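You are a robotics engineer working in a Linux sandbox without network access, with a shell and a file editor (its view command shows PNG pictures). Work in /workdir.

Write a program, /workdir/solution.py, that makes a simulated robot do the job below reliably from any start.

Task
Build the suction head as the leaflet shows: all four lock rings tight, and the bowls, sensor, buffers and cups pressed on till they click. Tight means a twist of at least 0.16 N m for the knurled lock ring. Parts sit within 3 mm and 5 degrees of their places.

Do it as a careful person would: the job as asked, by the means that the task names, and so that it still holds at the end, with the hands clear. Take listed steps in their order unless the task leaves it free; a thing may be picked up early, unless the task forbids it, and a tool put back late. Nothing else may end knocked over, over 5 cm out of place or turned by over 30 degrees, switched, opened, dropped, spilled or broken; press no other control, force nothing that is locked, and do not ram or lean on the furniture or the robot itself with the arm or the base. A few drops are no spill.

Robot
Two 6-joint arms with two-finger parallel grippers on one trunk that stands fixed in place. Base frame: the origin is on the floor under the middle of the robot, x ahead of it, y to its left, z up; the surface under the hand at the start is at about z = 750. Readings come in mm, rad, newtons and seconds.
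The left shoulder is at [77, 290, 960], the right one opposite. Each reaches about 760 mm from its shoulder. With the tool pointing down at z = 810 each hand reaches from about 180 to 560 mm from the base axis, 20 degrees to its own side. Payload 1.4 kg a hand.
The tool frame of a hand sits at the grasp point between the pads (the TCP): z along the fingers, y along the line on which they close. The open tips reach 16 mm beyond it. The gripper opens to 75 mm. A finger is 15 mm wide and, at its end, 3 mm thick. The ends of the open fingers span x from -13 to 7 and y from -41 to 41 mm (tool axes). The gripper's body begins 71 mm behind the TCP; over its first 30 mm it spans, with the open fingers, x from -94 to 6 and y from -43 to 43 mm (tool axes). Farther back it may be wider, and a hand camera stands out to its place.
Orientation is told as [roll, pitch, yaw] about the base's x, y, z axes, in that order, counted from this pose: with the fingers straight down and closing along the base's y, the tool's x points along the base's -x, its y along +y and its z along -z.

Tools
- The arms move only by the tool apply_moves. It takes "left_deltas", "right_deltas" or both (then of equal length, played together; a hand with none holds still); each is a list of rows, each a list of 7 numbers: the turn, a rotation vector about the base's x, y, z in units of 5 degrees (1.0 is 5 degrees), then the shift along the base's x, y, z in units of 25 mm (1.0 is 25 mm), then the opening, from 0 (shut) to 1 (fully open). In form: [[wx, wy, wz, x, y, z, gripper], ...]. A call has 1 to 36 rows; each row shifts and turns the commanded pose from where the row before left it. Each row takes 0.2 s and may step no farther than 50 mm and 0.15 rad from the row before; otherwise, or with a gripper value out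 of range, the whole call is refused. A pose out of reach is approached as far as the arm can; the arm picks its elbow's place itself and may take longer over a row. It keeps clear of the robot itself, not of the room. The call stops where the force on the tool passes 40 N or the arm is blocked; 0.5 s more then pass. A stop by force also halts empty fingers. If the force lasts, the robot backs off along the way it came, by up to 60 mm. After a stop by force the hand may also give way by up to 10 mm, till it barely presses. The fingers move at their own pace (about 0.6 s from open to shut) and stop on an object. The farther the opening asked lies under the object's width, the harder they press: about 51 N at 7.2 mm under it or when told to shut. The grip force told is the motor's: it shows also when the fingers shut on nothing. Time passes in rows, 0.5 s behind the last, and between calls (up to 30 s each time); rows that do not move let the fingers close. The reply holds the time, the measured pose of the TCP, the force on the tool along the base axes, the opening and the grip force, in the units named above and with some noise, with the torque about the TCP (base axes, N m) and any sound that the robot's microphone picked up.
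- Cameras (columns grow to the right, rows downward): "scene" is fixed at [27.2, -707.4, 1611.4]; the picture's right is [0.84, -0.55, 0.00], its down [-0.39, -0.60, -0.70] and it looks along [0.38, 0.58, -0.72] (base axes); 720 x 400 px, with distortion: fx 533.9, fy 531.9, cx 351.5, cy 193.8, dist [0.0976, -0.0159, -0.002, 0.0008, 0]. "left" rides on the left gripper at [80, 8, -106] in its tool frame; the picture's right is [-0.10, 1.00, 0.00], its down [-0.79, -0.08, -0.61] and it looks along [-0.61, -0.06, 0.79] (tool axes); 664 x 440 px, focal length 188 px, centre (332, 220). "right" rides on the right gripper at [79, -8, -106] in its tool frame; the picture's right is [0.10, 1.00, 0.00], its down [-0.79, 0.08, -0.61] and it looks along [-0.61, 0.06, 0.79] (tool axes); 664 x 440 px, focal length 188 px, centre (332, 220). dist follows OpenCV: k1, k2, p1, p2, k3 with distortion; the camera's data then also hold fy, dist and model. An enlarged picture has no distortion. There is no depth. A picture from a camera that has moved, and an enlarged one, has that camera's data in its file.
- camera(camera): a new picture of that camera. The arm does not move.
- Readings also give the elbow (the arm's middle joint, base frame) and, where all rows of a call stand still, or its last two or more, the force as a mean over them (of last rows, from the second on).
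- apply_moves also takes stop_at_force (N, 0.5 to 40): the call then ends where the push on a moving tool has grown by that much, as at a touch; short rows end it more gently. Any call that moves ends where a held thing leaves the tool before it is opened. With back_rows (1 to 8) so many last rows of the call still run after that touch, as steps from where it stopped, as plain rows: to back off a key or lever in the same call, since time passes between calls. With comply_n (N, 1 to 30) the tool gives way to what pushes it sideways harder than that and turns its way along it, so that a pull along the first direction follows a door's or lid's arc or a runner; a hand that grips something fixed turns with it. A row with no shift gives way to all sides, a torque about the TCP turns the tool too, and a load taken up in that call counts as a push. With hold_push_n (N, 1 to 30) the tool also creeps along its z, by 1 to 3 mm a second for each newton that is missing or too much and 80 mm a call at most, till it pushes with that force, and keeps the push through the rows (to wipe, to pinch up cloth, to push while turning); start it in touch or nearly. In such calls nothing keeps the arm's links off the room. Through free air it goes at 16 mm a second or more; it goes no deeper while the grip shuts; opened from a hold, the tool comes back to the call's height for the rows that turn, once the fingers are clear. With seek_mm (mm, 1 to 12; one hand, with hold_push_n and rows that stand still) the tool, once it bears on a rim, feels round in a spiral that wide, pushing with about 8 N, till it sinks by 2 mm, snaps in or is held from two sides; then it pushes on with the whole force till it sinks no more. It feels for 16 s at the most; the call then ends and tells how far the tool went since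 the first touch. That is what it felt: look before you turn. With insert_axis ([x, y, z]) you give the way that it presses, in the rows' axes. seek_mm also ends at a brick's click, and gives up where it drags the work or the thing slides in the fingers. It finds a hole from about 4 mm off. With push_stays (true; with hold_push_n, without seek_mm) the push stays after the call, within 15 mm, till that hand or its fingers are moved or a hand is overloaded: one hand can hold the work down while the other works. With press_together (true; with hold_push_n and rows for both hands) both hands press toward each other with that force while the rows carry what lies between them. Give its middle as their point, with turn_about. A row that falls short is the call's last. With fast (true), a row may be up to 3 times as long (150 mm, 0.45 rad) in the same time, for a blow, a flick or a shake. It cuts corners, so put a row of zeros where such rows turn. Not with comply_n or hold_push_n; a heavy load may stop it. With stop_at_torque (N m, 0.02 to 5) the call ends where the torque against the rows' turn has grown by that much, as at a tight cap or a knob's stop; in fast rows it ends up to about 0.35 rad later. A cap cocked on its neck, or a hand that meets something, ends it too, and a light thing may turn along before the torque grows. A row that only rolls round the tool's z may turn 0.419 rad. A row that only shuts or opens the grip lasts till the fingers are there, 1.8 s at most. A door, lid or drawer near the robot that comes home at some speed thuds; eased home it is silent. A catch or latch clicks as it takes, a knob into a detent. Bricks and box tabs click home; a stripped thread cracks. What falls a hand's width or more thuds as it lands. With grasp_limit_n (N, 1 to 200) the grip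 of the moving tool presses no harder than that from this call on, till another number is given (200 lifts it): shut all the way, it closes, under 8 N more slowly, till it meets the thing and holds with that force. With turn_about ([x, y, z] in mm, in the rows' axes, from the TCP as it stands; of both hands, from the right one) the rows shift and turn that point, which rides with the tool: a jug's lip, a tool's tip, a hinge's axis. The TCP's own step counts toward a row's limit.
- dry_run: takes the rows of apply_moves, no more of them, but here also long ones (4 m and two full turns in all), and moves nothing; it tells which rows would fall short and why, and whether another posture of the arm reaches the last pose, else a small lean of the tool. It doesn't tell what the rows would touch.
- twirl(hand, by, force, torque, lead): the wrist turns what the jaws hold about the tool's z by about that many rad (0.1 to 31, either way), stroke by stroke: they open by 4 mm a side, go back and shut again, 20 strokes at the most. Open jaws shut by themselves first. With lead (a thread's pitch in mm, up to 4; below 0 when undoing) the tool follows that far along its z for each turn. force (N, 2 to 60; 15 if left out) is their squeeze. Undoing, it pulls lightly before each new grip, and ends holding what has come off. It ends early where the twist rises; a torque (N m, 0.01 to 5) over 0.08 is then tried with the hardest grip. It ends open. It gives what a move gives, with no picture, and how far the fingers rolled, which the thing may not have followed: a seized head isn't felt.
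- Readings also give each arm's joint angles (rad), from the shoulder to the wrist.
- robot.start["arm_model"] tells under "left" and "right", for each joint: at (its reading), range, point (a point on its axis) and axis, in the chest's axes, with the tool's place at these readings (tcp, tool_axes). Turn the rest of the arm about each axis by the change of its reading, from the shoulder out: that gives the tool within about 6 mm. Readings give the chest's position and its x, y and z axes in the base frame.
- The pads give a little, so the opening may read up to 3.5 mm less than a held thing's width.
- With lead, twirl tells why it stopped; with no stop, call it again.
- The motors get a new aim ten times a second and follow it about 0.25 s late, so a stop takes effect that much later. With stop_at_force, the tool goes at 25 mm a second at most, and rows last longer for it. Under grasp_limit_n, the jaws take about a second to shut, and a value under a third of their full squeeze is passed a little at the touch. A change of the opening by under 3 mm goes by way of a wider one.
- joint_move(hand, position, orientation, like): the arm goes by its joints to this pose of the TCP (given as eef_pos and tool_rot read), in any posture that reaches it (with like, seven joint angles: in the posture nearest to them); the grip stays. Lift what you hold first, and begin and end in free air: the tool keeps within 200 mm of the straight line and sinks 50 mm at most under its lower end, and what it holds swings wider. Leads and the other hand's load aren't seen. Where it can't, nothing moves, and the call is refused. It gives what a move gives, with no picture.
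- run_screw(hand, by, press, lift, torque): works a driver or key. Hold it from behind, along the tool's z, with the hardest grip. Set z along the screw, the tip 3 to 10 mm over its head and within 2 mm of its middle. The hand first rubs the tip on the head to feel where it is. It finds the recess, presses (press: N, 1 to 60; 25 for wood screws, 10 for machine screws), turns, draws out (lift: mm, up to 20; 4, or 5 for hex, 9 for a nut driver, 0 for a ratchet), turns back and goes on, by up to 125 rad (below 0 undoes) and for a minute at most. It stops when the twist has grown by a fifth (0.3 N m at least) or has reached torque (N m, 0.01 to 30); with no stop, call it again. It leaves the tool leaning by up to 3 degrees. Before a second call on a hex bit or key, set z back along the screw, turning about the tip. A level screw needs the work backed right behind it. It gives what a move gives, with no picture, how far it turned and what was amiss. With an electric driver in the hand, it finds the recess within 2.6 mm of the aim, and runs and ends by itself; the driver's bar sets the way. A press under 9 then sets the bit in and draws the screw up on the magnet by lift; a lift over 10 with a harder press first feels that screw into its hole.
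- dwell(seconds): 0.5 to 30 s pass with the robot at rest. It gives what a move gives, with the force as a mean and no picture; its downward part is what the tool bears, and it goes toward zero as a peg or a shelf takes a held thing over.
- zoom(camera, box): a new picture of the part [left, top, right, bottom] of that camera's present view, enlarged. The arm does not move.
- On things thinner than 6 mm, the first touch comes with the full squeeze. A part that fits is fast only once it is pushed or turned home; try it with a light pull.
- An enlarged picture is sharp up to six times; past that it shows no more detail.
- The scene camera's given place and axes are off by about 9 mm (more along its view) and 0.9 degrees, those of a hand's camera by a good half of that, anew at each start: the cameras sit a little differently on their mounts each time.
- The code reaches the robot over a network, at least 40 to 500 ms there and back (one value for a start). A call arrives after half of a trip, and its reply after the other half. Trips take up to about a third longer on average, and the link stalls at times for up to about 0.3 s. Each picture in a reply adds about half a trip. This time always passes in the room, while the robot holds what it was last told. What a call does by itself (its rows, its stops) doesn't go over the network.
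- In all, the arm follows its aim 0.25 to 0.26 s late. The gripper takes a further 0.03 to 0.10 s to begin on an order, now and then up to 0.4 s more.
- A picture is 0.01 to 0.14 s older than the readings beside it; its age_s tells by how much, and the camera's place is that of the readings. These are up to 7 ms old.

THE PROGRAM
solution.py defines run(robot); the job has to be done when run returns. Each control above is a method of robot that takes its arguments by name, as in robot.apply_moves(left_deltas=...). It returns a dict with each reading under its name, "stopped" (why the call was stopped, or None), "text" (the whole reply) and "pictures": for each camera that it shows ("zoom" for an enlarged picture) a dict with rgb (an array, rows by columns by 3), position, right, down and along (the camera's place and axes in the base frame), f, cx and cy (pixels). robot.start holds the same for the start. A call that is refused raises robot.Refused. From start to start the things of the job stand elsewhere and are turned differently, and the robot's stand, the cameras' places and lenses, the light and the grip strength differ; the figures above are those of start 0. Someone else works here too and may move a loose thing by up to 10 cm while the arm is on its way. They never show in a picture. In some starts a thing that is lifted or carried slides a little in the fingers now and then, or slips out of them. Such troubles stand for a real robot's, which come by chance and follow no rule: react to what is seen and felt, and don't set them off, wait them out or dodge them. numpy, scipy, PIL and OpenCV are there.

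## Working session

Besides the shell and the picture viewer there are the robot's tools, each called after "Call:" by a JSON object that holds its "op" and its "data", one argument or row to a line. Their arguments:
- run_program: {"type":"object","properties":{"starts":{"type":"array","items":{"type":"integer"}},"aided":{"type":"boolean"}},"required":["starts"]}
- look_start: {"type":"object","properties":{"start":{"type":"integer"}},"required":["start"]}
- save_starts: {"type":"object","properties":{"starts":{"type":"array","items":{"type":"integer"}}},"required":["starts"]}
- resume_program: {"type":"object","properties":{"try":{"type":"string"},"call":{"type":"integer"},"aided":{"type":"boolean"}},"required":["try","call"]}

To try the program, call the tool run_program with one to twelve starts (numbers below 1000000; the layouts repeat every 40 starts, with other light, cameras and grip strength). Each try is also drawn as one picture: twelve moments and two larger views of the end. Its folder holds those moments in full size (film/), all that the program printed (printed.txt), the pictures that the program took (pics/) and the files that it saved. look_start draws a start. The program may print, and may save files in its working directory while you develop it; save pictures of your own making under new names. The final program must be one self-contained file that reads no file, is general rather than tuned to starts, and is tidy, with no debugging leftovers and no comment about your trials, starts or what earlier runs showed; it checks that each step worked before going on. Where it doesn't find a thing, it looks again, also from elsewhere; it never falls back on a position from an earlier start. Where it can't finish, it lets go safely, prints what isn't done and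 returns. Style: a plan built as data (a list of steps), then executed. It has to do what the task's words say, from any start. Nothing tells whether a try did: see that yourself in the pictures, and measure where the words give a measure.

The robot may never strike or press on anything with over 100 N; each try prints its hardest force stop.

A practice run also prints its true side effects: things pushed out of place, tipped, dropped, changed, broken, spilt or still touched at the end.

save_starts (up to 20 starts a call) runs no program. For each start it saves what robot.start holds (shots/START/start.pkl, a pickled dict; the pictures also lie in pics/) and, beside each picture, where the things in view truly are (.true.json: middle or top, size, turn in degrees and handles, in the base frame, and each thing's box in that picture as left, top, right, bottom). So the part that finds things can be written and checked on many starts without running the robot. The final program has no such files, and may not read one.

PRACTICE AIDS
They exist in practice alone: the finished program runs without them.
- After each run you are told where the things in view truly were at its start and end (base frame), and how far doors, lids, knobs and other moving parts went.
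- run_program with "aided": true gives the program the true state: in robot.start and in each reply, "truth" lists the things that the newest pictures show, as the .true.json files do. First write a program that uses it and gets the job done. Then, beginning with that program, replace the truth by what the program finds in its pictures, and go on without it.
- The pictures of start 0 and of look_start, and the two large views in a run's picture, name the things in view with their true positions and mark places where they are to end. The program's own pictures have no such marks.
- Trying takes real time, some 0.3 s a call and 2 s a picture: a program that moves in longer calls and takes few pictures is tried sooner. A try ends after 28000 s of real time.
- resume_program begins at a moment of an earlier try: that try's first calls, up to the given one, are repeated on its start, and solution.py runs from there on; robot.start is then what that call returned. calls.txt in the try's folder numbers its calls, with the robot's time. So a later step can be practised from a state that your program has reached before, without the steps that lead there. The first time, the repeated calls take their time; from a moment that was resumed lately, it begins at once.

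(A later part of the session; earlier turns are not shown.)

Call:
{"op": "run_program", "data": {
  "starts": [9,19,18,11,10,13,6,15,5,3,7,0]
}}

```text
start 9: the program ran to its end; ended at 1319 s after 842 calls; force stops 0; side effects: none; picture: runs/023_start9/film.png
truly, at the start (base frame, mm): coil spring middle [208.0, -141.0, 775.0], turned 97.0 degrees; coil spring middle [357.0, 315.0, 763.0], turned 113.0 degrees; coil spring middle [299.0, -18.0, 775.0], turned 151.0 degrees; coil spring middle [183.0, 127.0, 763.0], turned 68.0 degrees; air filter middle [214.0, 180.0, 774.0], turned 67.0 degrees; air filter middle [291.0, -99.0, 774.0], turned -76.0 degrees; knurled lock ring middle [366.0, 23.0, 769.0], turned 133.0 degrees; suction cup middle [295.0, -439.0, 780.0], turned -112.0 degrees; knurled lock ring middle [182.0, -90.0, 760.0], turned 144.0 degrees; suction cup middle [301.0, -175.0, 780.0], turned 85.0 degrees; knurled lock ring middle [233.0, 92.0, 769.0], turned 90.0 degrees; suction cup middle [208.0, -340.0, 780.0], turned -91.0 degrees; knurled lock ring middle [410.0, 268.0, 757.0], turned -124.0 degrees; suction cup middle [446.0, -494.0, 780.0], turned -113.0 degrees; filter bowl middle [269.0, -285.0, 780.0], turned 112.0 degrees; buffer peg middle [238.0, -24.0, 790.0], turned 21.0 degrees
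truly, at the end (base frame, mm): coil spring middle [433.0, -240.0, 807.0], turned 23.0 degrees; coil spring middle [357.0, -51.0, 807.0], turned 61.0 degrees; coil spring middle [433.0, -50.0, 807.0], turned 54.0 degrees; coil spring middle [356.0, -240.0, 807.0], turned 29.0 degrees; air filter middle [425.0, -177.0, 813.0], turned -67.0 degrees; air filter middle [425.0, -115.0, 813.0], turned -59.0 degrees; knurled lock ring middle [433.0, -50.0, 828.0], turned 126.0 degrees; suction cup middle [433.0, -240.0, 855.0], turned -72.0 degrees; knurled lock ring middle [357.0, -240.0, 828.0], turned 62.0 degrees; suction cup middle [433.0, -50.0, 855.0], turned 109.0 degrees; knurled lock ring middle [433.0, -240.0, 828.0], turned 91.0 degrees; suction cup middle [357.0, -240.0, 855.0], turned -164.0 degrees; knurled lock ring middle [357.0, -50.0, 828.0], turned 94.0 degrees; suction cup middle [357.0, -50.0, 855.0], turned -45.0 degrees; filter bowl middle [425.0, -114.0, 813.0], turned 142.0 degrees; buffer peg middle [361.0, -99.0, 808.0], turned -22.0 degrees
wall 2562 cpu 59 done, troubles 0, not in 0, slid 0, MB 282

start 19: the program ran to its end; ended at 1753 s after 955 calls; force stops 0; side effects: none; picture: runs/023_start19/film.png
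truly, at the start (base frame, mm): coil spring middle [364.0, 325.0, 775.0], turned 5.0 degrees; coil spring middle [347.0, 214.0, 775.0], turned 12.0 degrees; coil spring middle [281.0, 187.0, 775.0], turned -17.0 degrees; coil spring middle [383.0, 394.0, 763.0], turned -43.0 degrees; air filter middle [225.0, 326.0, 774.0], turned 66.0 degrees; air filter middle [267.0, 132.0, 774.0], turned 114.0 degrees; knurled lock ring middle [181.0, 160.0, 763.0], turned 85.0 degrees; suction cup middle [330.0, -283.0, 780.0], turned 37.0 degrees; knurled lock ring middle [297.0, 39.0, 769.0], turned -13.0 degrees; suction cup middle [221.0, -211.0, 780.0], turned -5.0 degrees; knurled lock ring middle [255.0, 71.0, 769.0], turned -173.0 degrees; suction cup middle [254.0, -442.0, 780.0], turned -55.0 degrees; knurled lock ring middle [281.0, 385.0, 757.0], turned 77.0 degrees; suction cup middle [505.0, -306.0, 765.0], turned -74.0 degrees; filter bowl middle [242.0, -316.0, 780.0], turned 110.0 degrees; buffer peg middle [256.0, -259.0, 790.0], turned 28.0 degrees
truly, at the end (base frame, mm): coil spring middle [357.0, 51.0, 807.0], turned -32.0 degrees; coil spring middle [433.0, -139.0, 807.0], turned -26.0 degrees; coil spring middle [434.0, 51.0, 807.0], turned -47.0 degrees; coil spring middle [357.0, -140.0, 807.0], turned -111.0 degrees; air filter middle [425.0, -76.0, 813.0], turned -66.0 degrees; air filter middle [426.0, -14.0, 813.0], turned 95.0 degrees; knurled lock ring middle [357.0, -140.0, 828.0], turned -97.0 degrees; suction cup middle [433.0, 51.0, 855.0], turned 88.0 degrees; knurled lock ring middle [433.0, -140.0, 828.0], turned -140.0 degrees; suction cup middle [433.0, -140.0, 855.0], turned -81.0 degrees; knurled lock ring middle [433.0, 50.0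, 828.0], turned -152.0 degrees; suction cup middle [357.0, 51.0, 855.0], turned 33.0 degrees; knurled lock ring middle [357.0, 50.0, 828.0], turned -21.0 degrees; suction cup middle [356.0, -139.0, 855.0], turned 52.0 degrees; filter bowl middle [425.0, -76.0, 813.0], turned -167.0 degrees; buffer peg middle [361.0, 1.0, 808.0], turned 17.0 degrees
wall 3303 cpu 72 done, troubles 0, not in 1, slid 1, MB 290

start 18: the program ran to its end; ended at 1986 s after 1049 calls; force stops 0; side effects: none; picture: runs/023_start18/film.png
truly, at the start (base frame, mm): coil spring middle [220.0, 217.0, 757.0], turned 83.0 degrees; coil spring middle [322.0, -169.0, 775.0], turned 33.0 degrees; coil spring middle [274.0, 21.0, 775.0], turned -80.0 degrees; coil spring middle [383.0, 272.0, 757.0], turned 0.0 degrees; air filter middle [234.0, -202.0, 762.0], turned -87.0 degrees; air filter middle [343.0, -53.0, 774.0], turned 107.0 degrees; knurled lock ring middle [292.0, 277.0, 757.0], turned -36.0 degrees; suction cup middle [224.0, -255.0, 765.0], turned -88.0 degrees; knurled lock ring middle [336.0, 118.0, 769.0], turned 147.0 degrees; suction cup middle [310.0, -432.0, 780.0], turned -42.0 degrees; knurled lock ring middle [421.0, 299.0, 757.0], turned -23.0 degrees; suction cup middle [545.0, -371.0, 768.0], turned 176.0 degrees; knurled lock ring middle [343.0, 268.0, 757.0], turned -161.0 degrees; suction cup middle [530.0, -503.0, 780.0], turned -132.0 degrees; filter bowl middle [295.0, -316.0, 780.0], turned -126.0 degrees; buffer peg middle [355.0, -239.0, 790.0], turned 124.0 degrees
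truly, at the end (base frame, mm): coil spring middle [483.0, -240.0, 807.0], turned 47.0 degrees; coil spring middle [407.0, -240.0, 807.0], turned 149.0 degrees; air filter middle [475.0, -177.0, 813.0], turned -53.0 degrees; air filter middle [475.0, -114.0, 813.0], turned 48.0 degrees; knurled lock ring middle [483.0, -240.0, 828.0], turned -92.0 degrees; suction cup middle [408.0, -240.0, 855.0], turned 119.0 degrees; suction cup middle [483.0, -240.0, 855.0], turned -156.0 degrees; knurled lock ring middle [407.0, -240.0, 828.0], turned 124.0 degrees; filter bowl middle [475.0, -114.0, 813.0], turned -95.0 degrees; filter bowl middle [475.0, -176.0, 813.0], turned -157.0 degrees; buffer peg middle [411.0, -191.0, 808.0], turned 140.0 degrees; sheet sensor middle [411.0, -145.0, 810.0], turned -157.0 degrees
wall 3535 cpu 114 done, troubles 1, not in 0, slid 1, MB 285

start 11: the program ran to its end; ended at 1489 s after 1012 calls; force stops 0; side effects: none; picture: runs/023_start11/film.png
truly, at the start (base frame, mm): coil spring middle [518.0, 282.0, 775.0], turned 159.0 degrees; coil spring middle [371.0, 259.0, 775.0], turned -69.0 degrees; coil spring middle [452.0, 185.0, 775.0], turned -118.0 degrees; coil spring middle [452.0, 344.0, 775.0], turned -141.0 degrees; air filter middle [327.0, 316.0, 759.0], turned 89.0 degrees; air filter middle [410.0, 336.0, 774.0], turned 92.0 degrees; knurled lock ring middle [369.0, 107.0, 769.0], turned 112.0 degrees; suction cup middle [335.0, 43.0, 768.0], turned -6.0 degrees; knurled lock ring middle [490.0, 189.0, 769.0], turned 76.0 degrees; suction cup middle [437.0, -55.0, 780.0], turned 133.0 degrees; knurled lock ring middle [404.0, 393.0, 757.0], turned 154.0 degrees; suction cup middle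 [327.0, -114.0, 765.0], turned 24.0 degrees; knurled lock ring middle [422.0, 266.0, 769.0], turned 140.0 degrees; suction cup middle [610.0, -326.0, 780.0], turned -173.0 degrees; filter bowl middle [592.0, -204.0, 780.0], turned 130.0 degrees; buffer peg middle [404.0, -253.0, 790.0], turned -7.0 degrees
truly, at the end (base frame, mm): coil spring middle [507.0, 51.0, 807.0], turned 134.0 degrees; coil spring middle [582.0, -140.0, 807.0], turned -113.0 degrees; coil spring middle [583.0, 50.0, 807.0], turned -169.0 degrees; coil spring middle [506.0, -140.0, 807.0], turned 171.0 degrees; air filter middle [575.0, -77.0, 813.0], turned 166.0 degrees; air filter middle [575.0, -14.0, 813.0], turned 52.0 degrees; knurled lock ring middle [583.0, -140.0, 828.0], turned 67.0 degrees; suction cup middle [508.0, 50.0, 855.0], turned -13.0 degrees; knurled lock ring middle [583.0, 50.0, 828.0], turned 65.0 degrees; suction cup middle [583.0, 50.0, 855.0], turned 119.0 degrees; knurled lock ring middle [507.0, -140.0, 828.0], turned 94.0 degrees; suction cup middle [506.0, -141.0, 855.0], turned -81.0 degrees; knurled lock ring middle [507.0, 50.0, 828.0], turned 112.0 degrees; suction cup middle [583.0, -140.0, 855.0], turned -159.0 degrees; filter bowl middle [575.0, -14.0, 813.0], turned 86.0 degrees; buffer peg middle [511.0, -91.0, 808.0], turned 3.0 degrees
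wall 3006 cpu 74 done, troubles 0, not in 1, slid 0, MB 288

start 10: the program ran to its end; ended at 1367 s after 937 calls; force stops 0; side effects: none; picture: runs/023_start10/film.png
truly, at the start (base frame, mm): coil spring middle [440.0, 195.0, 775.0], turned 101.0 degrees; coil spring middle [442.0, 394.0, 763.0], turned -151.0 degrees; coil spring middle [302.0, 371.0, 757.0], turned -179.0 degrees; coil spring middle [430.0, 103.0, 775.0], turned -63.0 degrees; air filter middle [368.0, 375.0, 762.0], turned -146.0 degrees; air filter middle [407.0, 316.0, 774.0], turned -77.0 degrees; knurled lock ring middle [352.0, -127.0, 769.0], turned 71.0 degrees; suction cup middle [311.0, -342.0, 780.0], turned 126.0 degrees; knurled lock ring middle [342.0, 91.0, 769.0], turned -7.0 degrees; suction cup middle [402.0, -347.0, 780.0], turned 2.0 degrees; knurled lock ring middle [234.0, 281.0, 760.0], turned 30.0 degrees; suction cup middle [247.0, -266.0, 780.0], turned 79.0 degrees; knurled lock ring middle [235.0, 177.0, 761.0], turned -158.0 degrees; suction cup middle [476.0, -419.0, 780.0], turned -84.0 degrees; filter bowl middle [301.0, -173.0, 780.0], turned 91.0 degrees; buffer peg middle [451.0, 279.0, 790.0], turned 29.0 degrees
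truly, at the end (base frame, mm): coil spring middle [483.0, 50.0, 807.0], turned 19.0 degrees; coil spring middle [407.0, 50.0, 807.0], turned 159.0 degrees; coil spring middle [407.0, -140.0, 807.0], turned 8.0 degrees; coil spring middle [483.0, -140.0, 807.0], turned -39.0 degrees; air filter middle [475.0, -76.0, 813.0], turned 79.0 degrees; air filter middle [475.0, -14.0, 813.0], turned -108.0 degrees; knurled lock ring middle [483.0, -140.0, 828.0], turned 99.0 degrees; suction cup middle [483.0, -140.0, 855.0], turned 167.0 degrees; knurled lock ring middle [483.0, 50.0, 828.0], turned 6.0 degrees; suction cup middle [483.0, 50.0, 855.0], turned 50.0 degrees; knurled lock ring middle [407.0, -140.0, 828.0], turned -93.0 degrees; suction cup middle [407.0, -140.0, 855.0], turned 126.0 degrees; knurled lock ring middle [407.0, 50.0, 828.0], turned 8.0 degrees; suction cup middle [407.0, 50.0, 855.0], turned -21.0 degrees; filter bowl middle [475.0, -14.0, 813.0], turned 115.0 degrees; buffer peg middle [411.0, -91.0, 808.0], turned -35.0 degrees
wall 2801 cpu 77 done, troubles 0, not in 2, slid 0, MB 285

start 13: the program ran to its end; ended at 1690 s after 1041 calls; force stops 0; side effects: none; picture: runs/023_start13/film.png
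truly, at the start (base frame, mm): coil spring middle [280.0, 2.0, 763.0], turned -12.0 degrees; coil spring middle [496.0, 318.0, 763.0], turned 86.0 degrees; coil spring middle [339.0, 201.0, 775.0], turned -116.0 degrees; coil spring middle [299.0, 279.0, 775.0], turned -147.0 degrees; air filter middle [322.0, 157.0, 774.0], turned 88.0 degrees; air filter middle [271.0, 109.0, 759.0], turned 90.0 degrees; knurled lock ring middle [493.0, 252.0, 769.0], turned 32.0 degrees; suction cup middle [363.0, -401.0, 780.0], turned 93.0 degrees; knurled lock ring middle [311.0, 48.0, 769.0], turned 145.0 degrees; suction cup middle [384.0, -294.0, 780.0], turned -96.0 degrees; knurled lock ring middle [400.0, 359.0, 757.0], turned 66.0 degrees; suction cup middle [301.0, -361.0, 780.0], turned -55.0 degrees; knurled lock ring middle [445.0, 170.0, 769.0], turned -67.0 degrees; suction cup middle [504.0, -494.0, 780.0], turned -144.0 degrees; filter bowl middle [546.0, -325.0, 780.0], turned 173.0 degrees; buffer peg middle [440.0, -242.0, 790.0], turned 170.0 degrees
truly, at the end (base frame, mm): coil spring middle [457.0, -190.0, 807.0], turned 70.0 degrees; coil spring middle [457.0, 0.0, 807.0], turned -42.0 degrees; coil spring middle [533.0, 1.0, 807.0], turned 169.0 degrees; coil spring middle [533.0, -189.0, 807.0], turned 153.0 degrees; air filter middle [525.0, -64.0, 813.0], turned 58.0 degrees; air filter middle [525.0, -126.0, 813.0], turned 75.0 degrees; knurled lock ring middle [533.0, -190.0, 828.0], turned -58.0 degrees; suction cup middle [533.0, -190.0, 855.0], turned 125.0 degrees; knurled lock ring middle [457.0, -190.0, 828.0], turned 83.0 degrees; suction cup middle [533.0, 0.0, 855.0], turned -64.0 degrees; knurled lock ring middle [457.0, 0.0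, 828.0], turned 17.0 degrees; suction cup middle [458.0, 0.0, 855.0], turned 15.0 degrees; knurled lock ring middle [533.0, 0.0, 828.0], turned -81.0 degrees; suction cup middle [457.0, -190.0, 855.0], turned -103.0 degrees; filter bowl middle [525.0, -126.0, 813.0], turned -163.0 degrees; buffer peg middle [461.0, -49.0, 808.0], turned -90.0 degrees
wall 3352 cpu 105 done, troubles 2, not in 3, slid 1, MB 288

start 6: the program ran to its end; ended at 1470 s after 921 calls; force stops 0; side effects: none; picture: runs/023_start6/film.png
truly, at the start (base frame, mm): coil spring middle [223.0, -42.0, 775.0], turned 154.0 degrees; coil spring middle [367.0, 164.0, 775.0], turned 0.0 degrees; coil spring middle [367.0, 77.0, 775.0], turned 34.0 degrees; coil spring middle [319.0, 292.0, 763.0], turned -19.0 degrees; air filter middle [319.0, 61.0, 774.0], turned -130.0 degrees; air filter middle [198.0, 40.0, 774.0], turned -140.0 degrees; knurled lock ring middle [219.0, 211.0, 769.0], turned 162.0 degrees; suction cup middle [395.0, -437.0, 780.0], turned 40.0 degrees; knurled lock ring middle [345.0, 240.0, 769.0], turned 104.0 degrees; suction cup middle [200.0, -393.0, 780.0], turned 78.0 degrees; knurled lock ring middle [275.0, 274.0, 757.0], turned 37.0 degrees; suction cup middle [343.0, -520.0, 780.0], turned -124.0 degrees; knurled lock ring middle [404.0, 180.0, 769.0], turned 83.0 degrees; suction cup middle [474.0, -395.0, 780.0], turned 75.0 degrees; filter bowl middle [476.0, -337.0, 780.0], turned -79.0 degrees; buffer peg middle [188.0, -216.0, 778.0], turned 96.0 degrees
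truly, at the end (base frame, mm): coil spring middle [432.0, -240.0, 807.0], turned 42.0 degrees; coil spring middle [357.0, -49.0, 807.0], turned -52.0 degrees; coil spring middle [433.0, -50.0, 807.0], turned 28.0 degrees; coil spring middle [357.0, -239.0, 807.0], turned -15.0 degrees; air filter middle [425.0, -115.0, 813.0], turned -161.0 degrees; air filter middle [426.0, -176.0, 813.0], turned -51.0 degrees; knurled lock ring middle [433.0, -240.0, 828.0], turned -74.0 degrees; suction cup middle [433.0, -50.0, 855.0], turned 112.0 degrees; knurled lock ring middle [357.0, -50.0, 828.0], turned 67.0 degrees; suction cup middle [357.0, -240.0, 855.0], turned 36.0 degrees; knurled lock ring middle [357.0, -240.0, 828.0], turned -52.0 degrees; suction cup middle [433.0, -240.0, 855.0], turned -68.0 degrees; knurled lock ring middle [433.0, -50.0, 828.0], turned 127.0 degrees; suction cup middle [357.0, -50.0, 855.0], turned 131.0 degrees; filter bowl middle [425.0, -176.0, 813.0], turned -100.0 degrees; buffer peg middle [361.0, -99.0, 808.0], turned 92.0 degrees
wall 3000 cpu 59 done, troubles 0, not in 0, slid 0, MB 278

start 15: the program ran to its end; ended at 1628 s after 966 calls; force stops 0; side effects: none; picture: runs/023_start15/film.png
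truly, at the start (base frame, mm): coil spring middle [309.0, 116.0, 775.0], turned -146.0 degrees; coil spring middle [305.0, -91.0, 775.0], turned -151.0 degrees; coil spring middle [376.0, 325.0, 763.0], turned -4.0 degrees; coil spring middle [345.0, 348.0, 763.0], turned -150.0 degrees; air filter middle [257.0, 296.0, 774.0], turned -153.0 degrees; air filter middle [211.0, -96.0, 774.0], turned -149.0 degrees; knurled lock ring middle [210.0, 277.0, 769.0], turned -64.0 degrees; suction cup middle [279.0, -382.0, 780.0], turned 92.0 degrees; knurled lock ring middle [408.0, 194.0, 769.0], turned -33.0 degrees; suction cup middle [396.0, -275.0, 780.0], turned -32.0 degrees; knurled lock ring middle [277.0, 163.0, 769.0], turned -115.0 degrees; suction cup middle [214.0, -415.0, 780.0], turned 23.0 degrees; knurled lock ring middle [302.0, 5.0, 769.0], turned -147.0 degrees; suction cup middle [509.0, -459.0, 768.0], turned 140.0 degrees; filter bowl middle [293.0, -205.0, 780.0], turned 86.0 degrees; buffer peg middle [187.0, 101.0, 778.0], turned 59.0 degrees
truly, at the end (base frame, mm): coil spring middle [433.0, -1.0, 807.0], turned -168.0 degrees; coil spring middle [433.0, -189.0, 807.0], turned -19.0 degrees; coil spring middle [357.0, -189.0, 807.0], turned -153.0 degrees; coil spring middle [357.0, 0.0, 807.0], turned 116.0 degrees; air filter middle [425.0, -126.0, 813.0], turned 79.0 degrees; air filter middle [425.0, -64.0, 813.0], turned 61.0 degrees; knurled lock ring middle [357.0, -190.0, 828.0], turned -14.0 degrees; suction cup middle [433.0, -190.0, 855.0], turned 124.0 degrees; knurled lock ring middle [357.0, 0.0, 828.0], turned 0.0 degrees; suction cup middle [433.0, 0.0, 855.0], turned 7.0 degrees; knurled lock ring middle [433.0, 0.0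, 828.0], turned -123.0 degrees; suction cup middle [357.0, 0.0, 855.0], turned 55.0 degrees; knurled lock ring middle [433.0, -190.0, 828.0], turned -6.0 degrees; suction cup middle [357.0, -190.0, 855.0], turned 179.0 degrees; filter bowl middle [425.0, -64.0, 813.0], turned 103.0 degrees; buffer peg middle [361.0, -141.0, 808.0], turned -107.0 degrees
wall 3092 cpu 84 done, troubles 2, not in 2, slid 0, MB 282

start 5: the program ran to its end; ended at 1340 s after 875 calls; force stops 0; side effects: none; picture: runs/023_start5/film.png
truly, at the start (base frame, mm): coil spring middle [234.0, 337.0, 775.0], turned 80.0 degrees; coil spring middle [352.0, 431.0, 763.0], turned 55.0 degrees; coil spring middle [313.0, 288.0, 775.0], turned -127.0 degrees; coil spring middle [299.0, 102.0, 775.0], turned 103.0 degrees; air filter middle [289.0, -56.0, 774.0], turned -105.0 degrees; air filter middle [263.0, 238.0, 774.0], turned -32.0 degrees; knurled lock ring middle [265.0, 153.0, 769.0], turned -28.0 degrees; suction cup middle [200.0, -69.0, 780.0], turned -109.0 degrees; knurled lock ring middle [202.0, 266.0, 769.0], turned -90.0 degrees; suction cup middle [202.0, -250.0, 780.0], turned 101.0 degrees; knurled lock ring middle [355.0, 188.0, 769.0], turned -46.0 degrees; suction cup middle [466.0, -336.0, 780.0], turned 165.0 degrees; knurled lock ring middle [279.0, 361.0, 769.0], turned 38.0 degrees; suction cup middle [471.0, -410.0, 768.0], turned -119.0 degrees; filter bowl middle [270.0, -214.0, 780.0], turned 38.0 degrees; buffer peg middle [385.0, 240.0, 790.0], turned -38.0 degrees
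truly, at the end (base frame, mm): coil spring middle [357.0, -89.0, 807.0], turned -58.0 degrees; air filter middle [425.0, -26.0, 813.0], turned -134.0 degrees; air filter middle [425.0, 36.0, 813.0], turned -112.0 degrees; knurled lock ring middle [433.0, -90.0, 828.0], turned -53.0 degrees; suction cup middle [357.0, 100.0, 855.0], turned 118.0 degrees; knurled lock ring middle [357.0, -90.0, 828.0], turned -18.0 degrees; suction cup middle [357.0, -90.0, 855.0], turned -115.0 degrees; knurled lock ring middle [433.0, 100.0, 828.0], turned -61.0 degrees; suction cup middle [433.0, 100.0, 855.0], turned -148.0 degrees; knurled lock ring middle [357.0, 100.0, 828.0], turned -27.0 degrees; suction cup middle [433.0, -90.0, 855.0], turned -72.0 degrees; filter bowl middle [425.0, 36.0, 813.0], turned 76.0 degrees; buffer peg middle [361.0, 51.0, 808.0], turned -44.0 degrees; filter bowl middle [425.0, -26.0, 813.0], turned 98.0 degrees; buffer peg middle [361.0, -41.0, 808.0], turned 59.0 degrees; sheet sensor middle [361.0, 5.0, 810.0], turned 120.0 degrees
wall 2626 cpu 53 done, troubles 0, not in 2, slid 0, MB 279

start 3: the program ran to its end; ended at 1560 s after 1004 calls; force stops 0; side effects: none; picture: runs/023_start3/film.png
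truly, at the start (base frame, mm): coil spring middle [412.0, 85.0, 775.0], turned -96.0 degrees; coil spring middle [231.0, 55.0, 763.0], turned -137.0 degrees; coil spring middle [314.0, 59.0, 775.0], turned 38.0 degrees; coil spring middle [360.0, -145.0, 775.0], turned -145.0 degrees; air filter middle [299.0, 123.0, 774.0], turned -15.0 degrees; air filter middle [425.0, 267.0, 762.0], turned -90.0 degrees; knurled lock ring middle [452.0, 189.0, 769.0], turned 127.0 degrees; suction cup middle [227.0, -430.0, 765.0], turned 38.0 degrees; knurled lock ring middle [453.0, -27.0, 769.0], turned 53.0 degrees; suction cup middle [337.0, -335.0, 780.0], turned -32.0 degrees; knurled lock ring middle [295.0, -38.0, 769.0], turned -105.0 degrees; suction cup middle [402.0, -404.0, 780.0], turned 37.0 degrees; knurled lock ring middle [340.0, -24.0, 769.0], turned 171.0 degrees; suction cup middle [479.0, -564.0, 780.0], turned 89.0 degrees; filter bowl middle [507.0, -414.0, 780.0], turned 10.0 degrees; buffer peg middle [359.0, -77.0, 790.0], turned -134.0 degrees
truly, at the end (base frame, mm): coil spring middle [483.0, -101.0, 807.0], turned -120.0 degrees; coil spring middle [407.0, -289.0, 807.0], turned 72.0 degrees; coil spring middle [482.0, -290.0, 807.0], turned -53.0 degrees; coil spring middle [407.0, -100.0, 807.0], turned -116.0 degrees; air filter middle [475.0, -164.0, 813.0], turned -41.0 degrees; air filter middle [475.0, -226.0, 813.0], turned -100.0 degrees; knurled lock ring middle [407.0, -290.0, 828.0], turned 67.0 degrees; suction cup middle [406.0, -290.0, 855.0], turned -79.0 degrees; knurled lock ring middle [483.0, -100.0, 828.0], turned 4.0 degrees; suction cup middle [483.0, -100.0, 856.0], turned 8.0 degrees; knurled lock ring middle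 [483.0, -290.0, 828.0], turned -149.0 degrees; suction cup middle [483.0, -290.0, 855.0], turned 56.0 degrees; knurled lock ring middle [407.0, -100.0, 828.0], turned 134.0 degrees; suction cup middle [407.0, -99.0, 855.0], turned 155.0 degrees; filter bowl middle [475.0, -164.0, 813.0], turned 40.0 degrees; buffer peg middle [411.0, -149.0, 808.0], turned -122.0 degrees
wall 3187 cpu 91 done, troubles 2, not in 11, slid 0, MB 284

start 7: the program ran to its end; ended at 1887 s after 1025 calls; force stops 0; side effects: none; picture: runs/023_start7/film.png
truly, at the start (base frame, mm): coil spring middle [493.0, -269.0, 775.0], turned 90.0 degrees; coil spring middle [598.0, -55.0, 775.0], turned -120.0 degrees; coil spring middle [663.0, -16.0, 763.0], turned -155.0 degrees; coil spring middle [425.0, -40.0, 763.0], turned 120.0 degrees; air filter middle [290.0, -168.0, 762.0], turned 74.0 degrees; air filter middle [366.0, -125.0, 774.0], turned -64.0 degrees; knurled lock ring middle [510.0, -145.0, 769.0], turned 43.0 degrees; suction cup middle [209.0, -381.0, 780.0], turned -129.0 degrees; knurled lock ring middle [528.0, -11.0, 769.0], turned -135.0 degrees; knurled lock ring middle [355.0, -171.0, 769.0], turned -132.0 degrees; suction cup middle [286.0, -608.0, 780.0], turned 145.0 degrees; knurled lock ring middle [434.0, -91.0, 769.0], turned 61.0 degrees; suction cup middle [165.0, -738.0, 768.0], turned 18.0 degrees; filter bowl middle [238.0, -509.0, 780.0], turned -56.0 degrees; buffer peg middle [623.0, -127.0, 790.0], turned -53.0 degrees; filter bowl middle [304.0, -530.0, 780.0], turned 53.0 degrees
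truly, at the end (base frame, mm): coil spring middle [482.0, -342.0, 807.0], turned 62.0 degrees; coil spring middle [349.0, -476.0, 807.0], turned 179.0 degrees; coil spring middle [294.0, -422.0, 807.0], turned 136.0 degrees; coil spring middle [429.0, -288.0, 807.0], turned -8.0 degrees; air filter middle [388.0, -425.0, 813.0], turned 97.0 degrees; air filter middle [432.0, -381.0, 813.0], turned -102.0 degrees; knurled lock ring middle [483.0, -342.0, 828.0], turned 35.0 degrees; suction cup middle [483.0, -342.0, 855.0], turned -61.0 degrees; knurled lock ring middle [295.0, -422.0, 828.0], turned 170.0 degrees; suction cup middle [295.0, -423.0, 855.0], turned -8.0 degrees; knurled lock ring middle [349.0, -476.0, 828.0], turned 139.0 degrees; suction cup middle [349.0, -476.0, 855.0], turned 178.0 degrees; knurled lock ring middle [429.0, -288.0, 828.0], turned 11.0 degrees; suction cup middle [429.0, -288.0, 855.0], turned 102.0 degrees; filter bowl middle [388.0, -425.0, 813.0], turned -34.0 degrees; buffer peg middle [397.0, -326.0, 808.0], turned -96.0 degrees
wall 3646 cpu 96 done, troubles 0, not in 0, slid 0, MB 310

start 0: the program ran to its end; ended at 1519 s after 903 calls; force stops 0; side effects: sh nut1 on the floor; picture: runs/023_start0/film.png
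truly, at the start (base frame, mm): coil spring middle [434.0, 209.0, 775.0], turned -170.0 degrees; coil spring middle [385.0, -60.0, 775.0], turned -44.0 degrees; coil spring middle [346.0, -20.0, 775.0], turned 67.0 degrees; coil spring middle [440.0, 107.0, 775.0], turned 14.0 degrees; air filter middle [333.0, 206.0, 762.0], turned 98.0 degrees; air filter middle [450.0, -136.0, 774.0], turned -143.0 degrees; knurled lock ring middle [452.0, 271.0, 757.0], turned -22.0 degrees; suction cup middle [440.0, -192.0, 780.0], turned -176.0 degrees; knurled lock ring middle [330.0, 39.0, 757.0], turned -123.0 degrees; suction cup middle [374.0, -349.0, 780.0], turned -76.0 degrees; knurled lock ring middle [507.0, 20.0, 769.0], turned 37.0 degrees; suction cup middle [462.0, -304.0, 780.0], turned -119.0 degrees; knurled lock ring middle [556.0, 12.0, 769.0], turned -71.0 degrees; suction cup middle [591.0, -538.0, 780.0], turned 0.0 degrees; filter bowl middle [539.0, -399.0, 780.0], turned -125.0 degrees; buffer peg middle [435.0, 24.0, 790.0], turned 46.0 degrees
truly, at the end (base frame, mm): coil spring middle [583.0, -240.0, 807.0], turned 94.0 degrees; coil spring middle [506.0, -240.0, 807.0], turned -149.0 degrees; coil spring middle [507.0, -51.0, 807.0], turned 52.0 degrees; coil spring middle [582.0, -50.0, 807.0], turned 1.0 degrees; air filter middle [333.0, 206.0, 762.0], turned 98.0 degrees; air filter middle [450.0, -136.0, 774.0], turned -143.0 degrees; knurled lock ring middle [507.0, -50.0, 828.0], turned 13.0 degrees; suction cup middle [440.0, -192.0, 780.0], turned -176.0 degrees; knurled lock ring middle [-288.0, 771.0, 13.0], turned -52.0 degrees; suction cup middle [374.0, -349.0, 780.0], turned -76.0 degrees; knurled lock ring middle [583.0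, -240.0, 828.0], turned -41.0 degrees; suction cup middle [462.0, -304.0, 780.0], turned -119.0 degrees; knurled lock ring middle [583.0, -50.0, 828.0], turned -70.0 degrees; suction cup middle [591.0, -538.0, 780.0], turned 0.0 degrees; filter bowl middle [539.0, -399.0, 780.0], turned -125.0 degrees; buffer peg middle [435.0, 24.0, 790.0], turned 46.0 degrees
wall 2630 cpu 237 FAILED at 10 slip on the ring at (-38.0, -95.0), troubles 13, not in 1, slid 0, MB 281
```

```bash
cd /workdir && ls runs | tail -20 && wc -l src/*.py && cat runs/023_start0/printed.txt | tail -30 && wc -l runs/023_start0/dev.txt && df -h /workdir
```

```text
022_start13
022_start17
022_start19
022_start2
022_start4
022_start7
022_start8
022_start9
023_start0
023_start10
023_start11
023_start13
023_start15
023_start18
023_start19
023_start3
023_start5
023_start6
023_start7
023_start9
    99 src/a_head.py
    50 src/b_model.py
   395 src/c_view.py
   205 src/c_xshape.py
   214 src/d_chain.py
    78 src/e_room.py
   148 src/e_search.py
   311 src/f_arm.py
   205 src/g_bench.py
   131 src/h_grasp.py
   197 src/i_hands.py
   231 src/j_plan.py
  2264 total
wall 2630 cpu 237 FAILED at 10 slip on the ring at (-38.0, -95.0), troubles 13, not in 1, slid 0, MB 281
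590 runs/023_start0/dev.txt
Filesystem      Size  Used Avail Use% Mounted on
/dev/vda        252G  8.8G   73G  11% /
```

```bash
cd /workdir && cat src/j_plan.py
```

```text
# ---------------------------------------------------------------- the job

@dataclass(eq=False)
class Step:
    """What to do with a kind of part at a site.  The heights are those of the part's foot over the plate:
    where it is clear of all that stands there, where it meets the lip that guides it, and where it ends."""
    action: object
    kind: str
    site: tuple
    clear: float
    lip: float
    seat: float

    def __str__(self):
        return f"{self.action.__name__.replace('_', ' ')} the {self.kind} at {self.site}"

    def foot(self, height):
        return np.array([*self.site, PLATE_Z + height])


def choose_part(bench, step):
    """The loose part that suits a step best, and the stop at its site.  Searches if none is known."""
    for swing, margin in ((40, 0), (-40, 60), (0, 140)):
        if not bench.loose(step.kind):
            bench.survey(swing, margin)
    parts = bench.loose(step.kind)
    if not parts:
        bench.refuted.clear()
        raise Trouble(f"no loose {step.kind} is to be seen")
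    goal = Stop(bench, parts[0], pose_of(place=step.foot(step.seat)), step.clear - step.seat + 16, 4)

    def cost(part):
        direct = best_move(bench, part.kind, [Stop(bench, part, part.pose, picking=True)], goal).cost
        return min(direct, 20) + 3 * (not part.plain) + 30 * part.failures + np.linalg.norm(part.middle - goal.pose[:3, 3]) / 200

    return bench.part_at(step.kind, step.site) or min(parts, key=cost), goal


def fetch(bench, step):
    """Take up a part so that it can go to its site.  Gives the arm that holds it."""
    part, goal = choose_part(bench, step)
    part.failures += 1
    for _ in range(4):
        move = hover_over(bench, part, goal)
        pick(bench, part, move)
        if move.end is goal:
            return move.arm
        lay_down(bench, move.arm, move.end.pose)
    raise Trouble(f"the {part.kind} does not come to stand as needed")


def enter(bench, arm, step, depth):
    """Lower the held part into its place, at least to this height.  Where it does not go in,
    it is tried nearer to the camera and farther, for that is the way in which a picture tells least."""
    pose = carry_over(bench, arm, pose_of(place=step.foot(step.seat)), step.clear - step.seat + 16,
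                      step.clear - step.seat + 16)
    sight = unit((arm.pose @ arm.calibration.mount)[:3, 2] * [1, 1, 0])
    for offset in (0, 0, 1.8, -1.8, 3.6, -3.6):
        poise(bench, arm, pose_of(pose[:3, :3], step.foot(step.clear + 3) + offset * sight), 0.9)
        arm.snapped = False
        lower(arm, step.foot(step.seat - 1))
        if arm.load[2] < PLATE_Z + depth and np.hypot(*(arm.load[:2] - step.site)) < 4.5:
            return
        print('  NOT IN', offset)  # DEV
        arm.slide((PLATE_Z + step.clear + 10 - arm.load[2]) * Z)
    raise Trouble(f"the {step.kind} does not go into its place")


def leave(arm, step):
    """Let the part go at its site, and lift the fingers over it."""
    part = arm.held
    part.fitted = True
    let_go(arm)
    part.pose = pose_of(place=step.foot(step.seat))
    arm.slide((PLATE_Z + max(step.clear + 8, step.seat + part.shape.length + 14)
               - carry(arm.pose, finger_corners(arm.width, 1))[:, 2].min()) * Z, 12.0)


def seen_height(bench, step, part, within):
    """How high a part is seen at its site, or None.  Unless that is at its seat, it is looked at from other sides."""
    heights = [bench.height_of(bench.working, part, step.lip)]
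    for swing in (40, -40):
        if heights[-1] is None or heights[-1] > step.seat + within:
            arm = bench.aim(part.middle, (160, 220, 300), leans=(45, 35, 55), swings=swing * np.array([1, 1.6, 0.4]))
            if arm:
                bench.look(arm)
                heights.append(bench.height_of(arm, part, step.lip))
    return next((height for height in heights[::-1] if height is not None), None)


def check_seat(bench, step):
    """See that a part sits at its site; if it does not, it counts as loose again."""
    part = bench.part_at(step.kind, step.site)
    height = seen_height(bench, step, part, 2.5)
    if height is None:
        bench.parts.remove(part)
        raise Trouble(f"the {part.kind} is not at its place", part.middle)
    if height > step.seat + 3:
        part.pose, part.fitted, part.plain = pose_of(place=step.foot(height)), False, True
        raise Trouble(f"the {part.kind} does not sit in its place")


def is_set(bench, step):
    part = bench.part_at(step.kind, step.site)
    return part is not None and part.fitted


def slip_on(bench, step):
    """Set a part over its post."""
    if not is_set(bench, step):
        arm = fetch(bench, step)
        enter(bench, arm, step, max(step.seat + 5, step.lip - 24))
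        leave(arm, step)
    check_seat(bench, step)


def press_on(bench, step):
    """Set a part in its place and press it till it clicks."""
    if not is_set(bench, step):
        arm = fetch(bench, step)
        enter(bench, arm, step, step.lip - 3)
        for force in (10, 17, 24):
            if not arm.snapped:
                upright = pose_of(place=[*step.site, arm.load[2]])
                arm.push(moved_with(arm.pose, arm.pose @ arm.hold, upright),
                         max(arm.load[2] - PLATE_Z - step.seat, 0), force)
        if not arm.snapped:
            raise Trouble(f"the {step.kind} does not click")
        leave(arm, step)
    check_seat(bench, step)


def tighten(bench, step):
    """Screw a ring down in strokes, till it bears the twist that makes it tight."""
    ring = bench.part_at(step.kind, step.site)
    arm, tools = sweep_around(bench, ring)
    print('sweep', arm.hand, len(tools) * 7.5, np.degrees(np.arccos(min(1, -tools[0, 2, 2]))))  # DEV
    arm.opening, top, tight = 36, ring.pose[2, 3], False
    bench.travel(arm, arm.raised(arm.calibration.joints(tools[0]), tools[0, 2, 3] + 35))
    bench.look(arm)
    arm.land(shifted(tools[0], 16 * Z), 9 * Z, PADS[0], 1.2)
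    arm.descend(tools[0][2, 3])
    for _ in range(int(9 * 48 / (len(tools) - 1))):
        left, sunk = ring.pose[2, 3] - PLATE_Z - step.seat, shifted(tools, (ring.pose[2, 3] - top) * Z)
        turned, stopped = stroke(arm, sunk, left > PITCH * (0.6 + len(tools) / 48))
        ring.pose = shifted(ring.pose, -min(PITCH * turned / (2 * np.pi), left) * Z)
        tight = stopped and cinch(arm, sunk)
        if tight:
            break
    arm.slide(24 * Z)
    ring.pose = pose_of(place=step.foot(step.seat))
    height = seen_height(bench, step, ring, 1.5)
    if height is not None and height > step.seat + 1.5:
        ring.pose, tight = pose_of(place=step.foot(height)), False
    if not tight:
        raise Trouble("the ring is not tight")


PLAN = [
    *(Step(slip_on, "spring", stem, 56, 56, 0) for stem in STEMS),
    *(step for stem in STEMS for step in (Step(slip_on, "ring", stem, 56, 56, 34),
                                          Step(tighten, "ring", stem, 56, 34, 26.5))),
    *(Step(slip_on, "filter", seat, 20, 20, 7) for seat in SEATS),
    *(Step(press_on, "bowl", seat, 31, 7, 0) for seat in SEATS),
    Step(press_on, "sensor", SENSOR_HOLE, 0, 0, -14),
    *(Step(press_on, "buffer", hole, 0, 0, -14) for hole in BUFFER_HOLES),
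    *(Step(press_on, "cup", stem, 56, 56, 43) for stem in STEMS),
]


def free_hand(bench):
    """Get the working hand empty and clear of everything.  Gives where a part fell from it, if one did."""
    arm, fell = bench.working, None
    arm.grip(arm.opening)
    arm.relax()
    if arm.held and not arm.holding:
        bench.parts.remove(arm.held)
        fell, arm.held = arm.load, None
    if not arm.held and arm.opening < 1:
        arm.grip(arm.width + 10)
    arm.slide(30 * arm.way_up(arm.pose))
    arm.rise(PLATE_Z + STEM_HEIGHT + 8)
    if arm.held:
        put_aside(bench, arm)
    return fell


def carry_out(robot, bench, step):
    """Do a step, and after a mishap sort things out and do it anew.  Tells if it is done."""
    trouble = None
    for _ in range(9):
        try:
            if trouble:
                fell = free_hand(bench)
                place = getattr(trouble, "place", None) if fell is None else fell
                if place is not None:
                    bench.look_around(place)
            step.action(bench, step)
            for arm in bench.arms:
                arm.intent, arm.spoilt = None, []
            return True
        except (Trouble, robot.Refused) as mishap:
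            print(f"{step}: {mishap}")
            print('TROUBLE', REC.n)  # DEV
            trouble, arm = mishap, bench.working
            arm.intent, arm.spoilt = None, arm.spoilt + [arm.intent] * (arm.intent is not None)
            DEV['troubles'] = DEV.get('troubles', 0) + 1  # DEV
            if DEV['troubles'] > LIMIT: return False  # DEV
    return False


def finish(robot, bench):
    """Let go of whatever is held, and take both hands away."""
    for tidy in (free_hand, lambda bench: bench.park(bench.working)):
        for _ in range(2):
            try:
                tidy(bench)
                break
            except (Trouble, robot.Refused) as mishap:
                print(f"clearing the hands: {mishap}")


def run(robot):
    bench = Bench(robot)
    bench.survey()
    todo = list(PLAN)
    while todo and carry_out(robot, bench, todo[0]):
        todo.pop(0)
    finish(robot, bench)
    for step in todo:
        print(f"not done: {step}")
```

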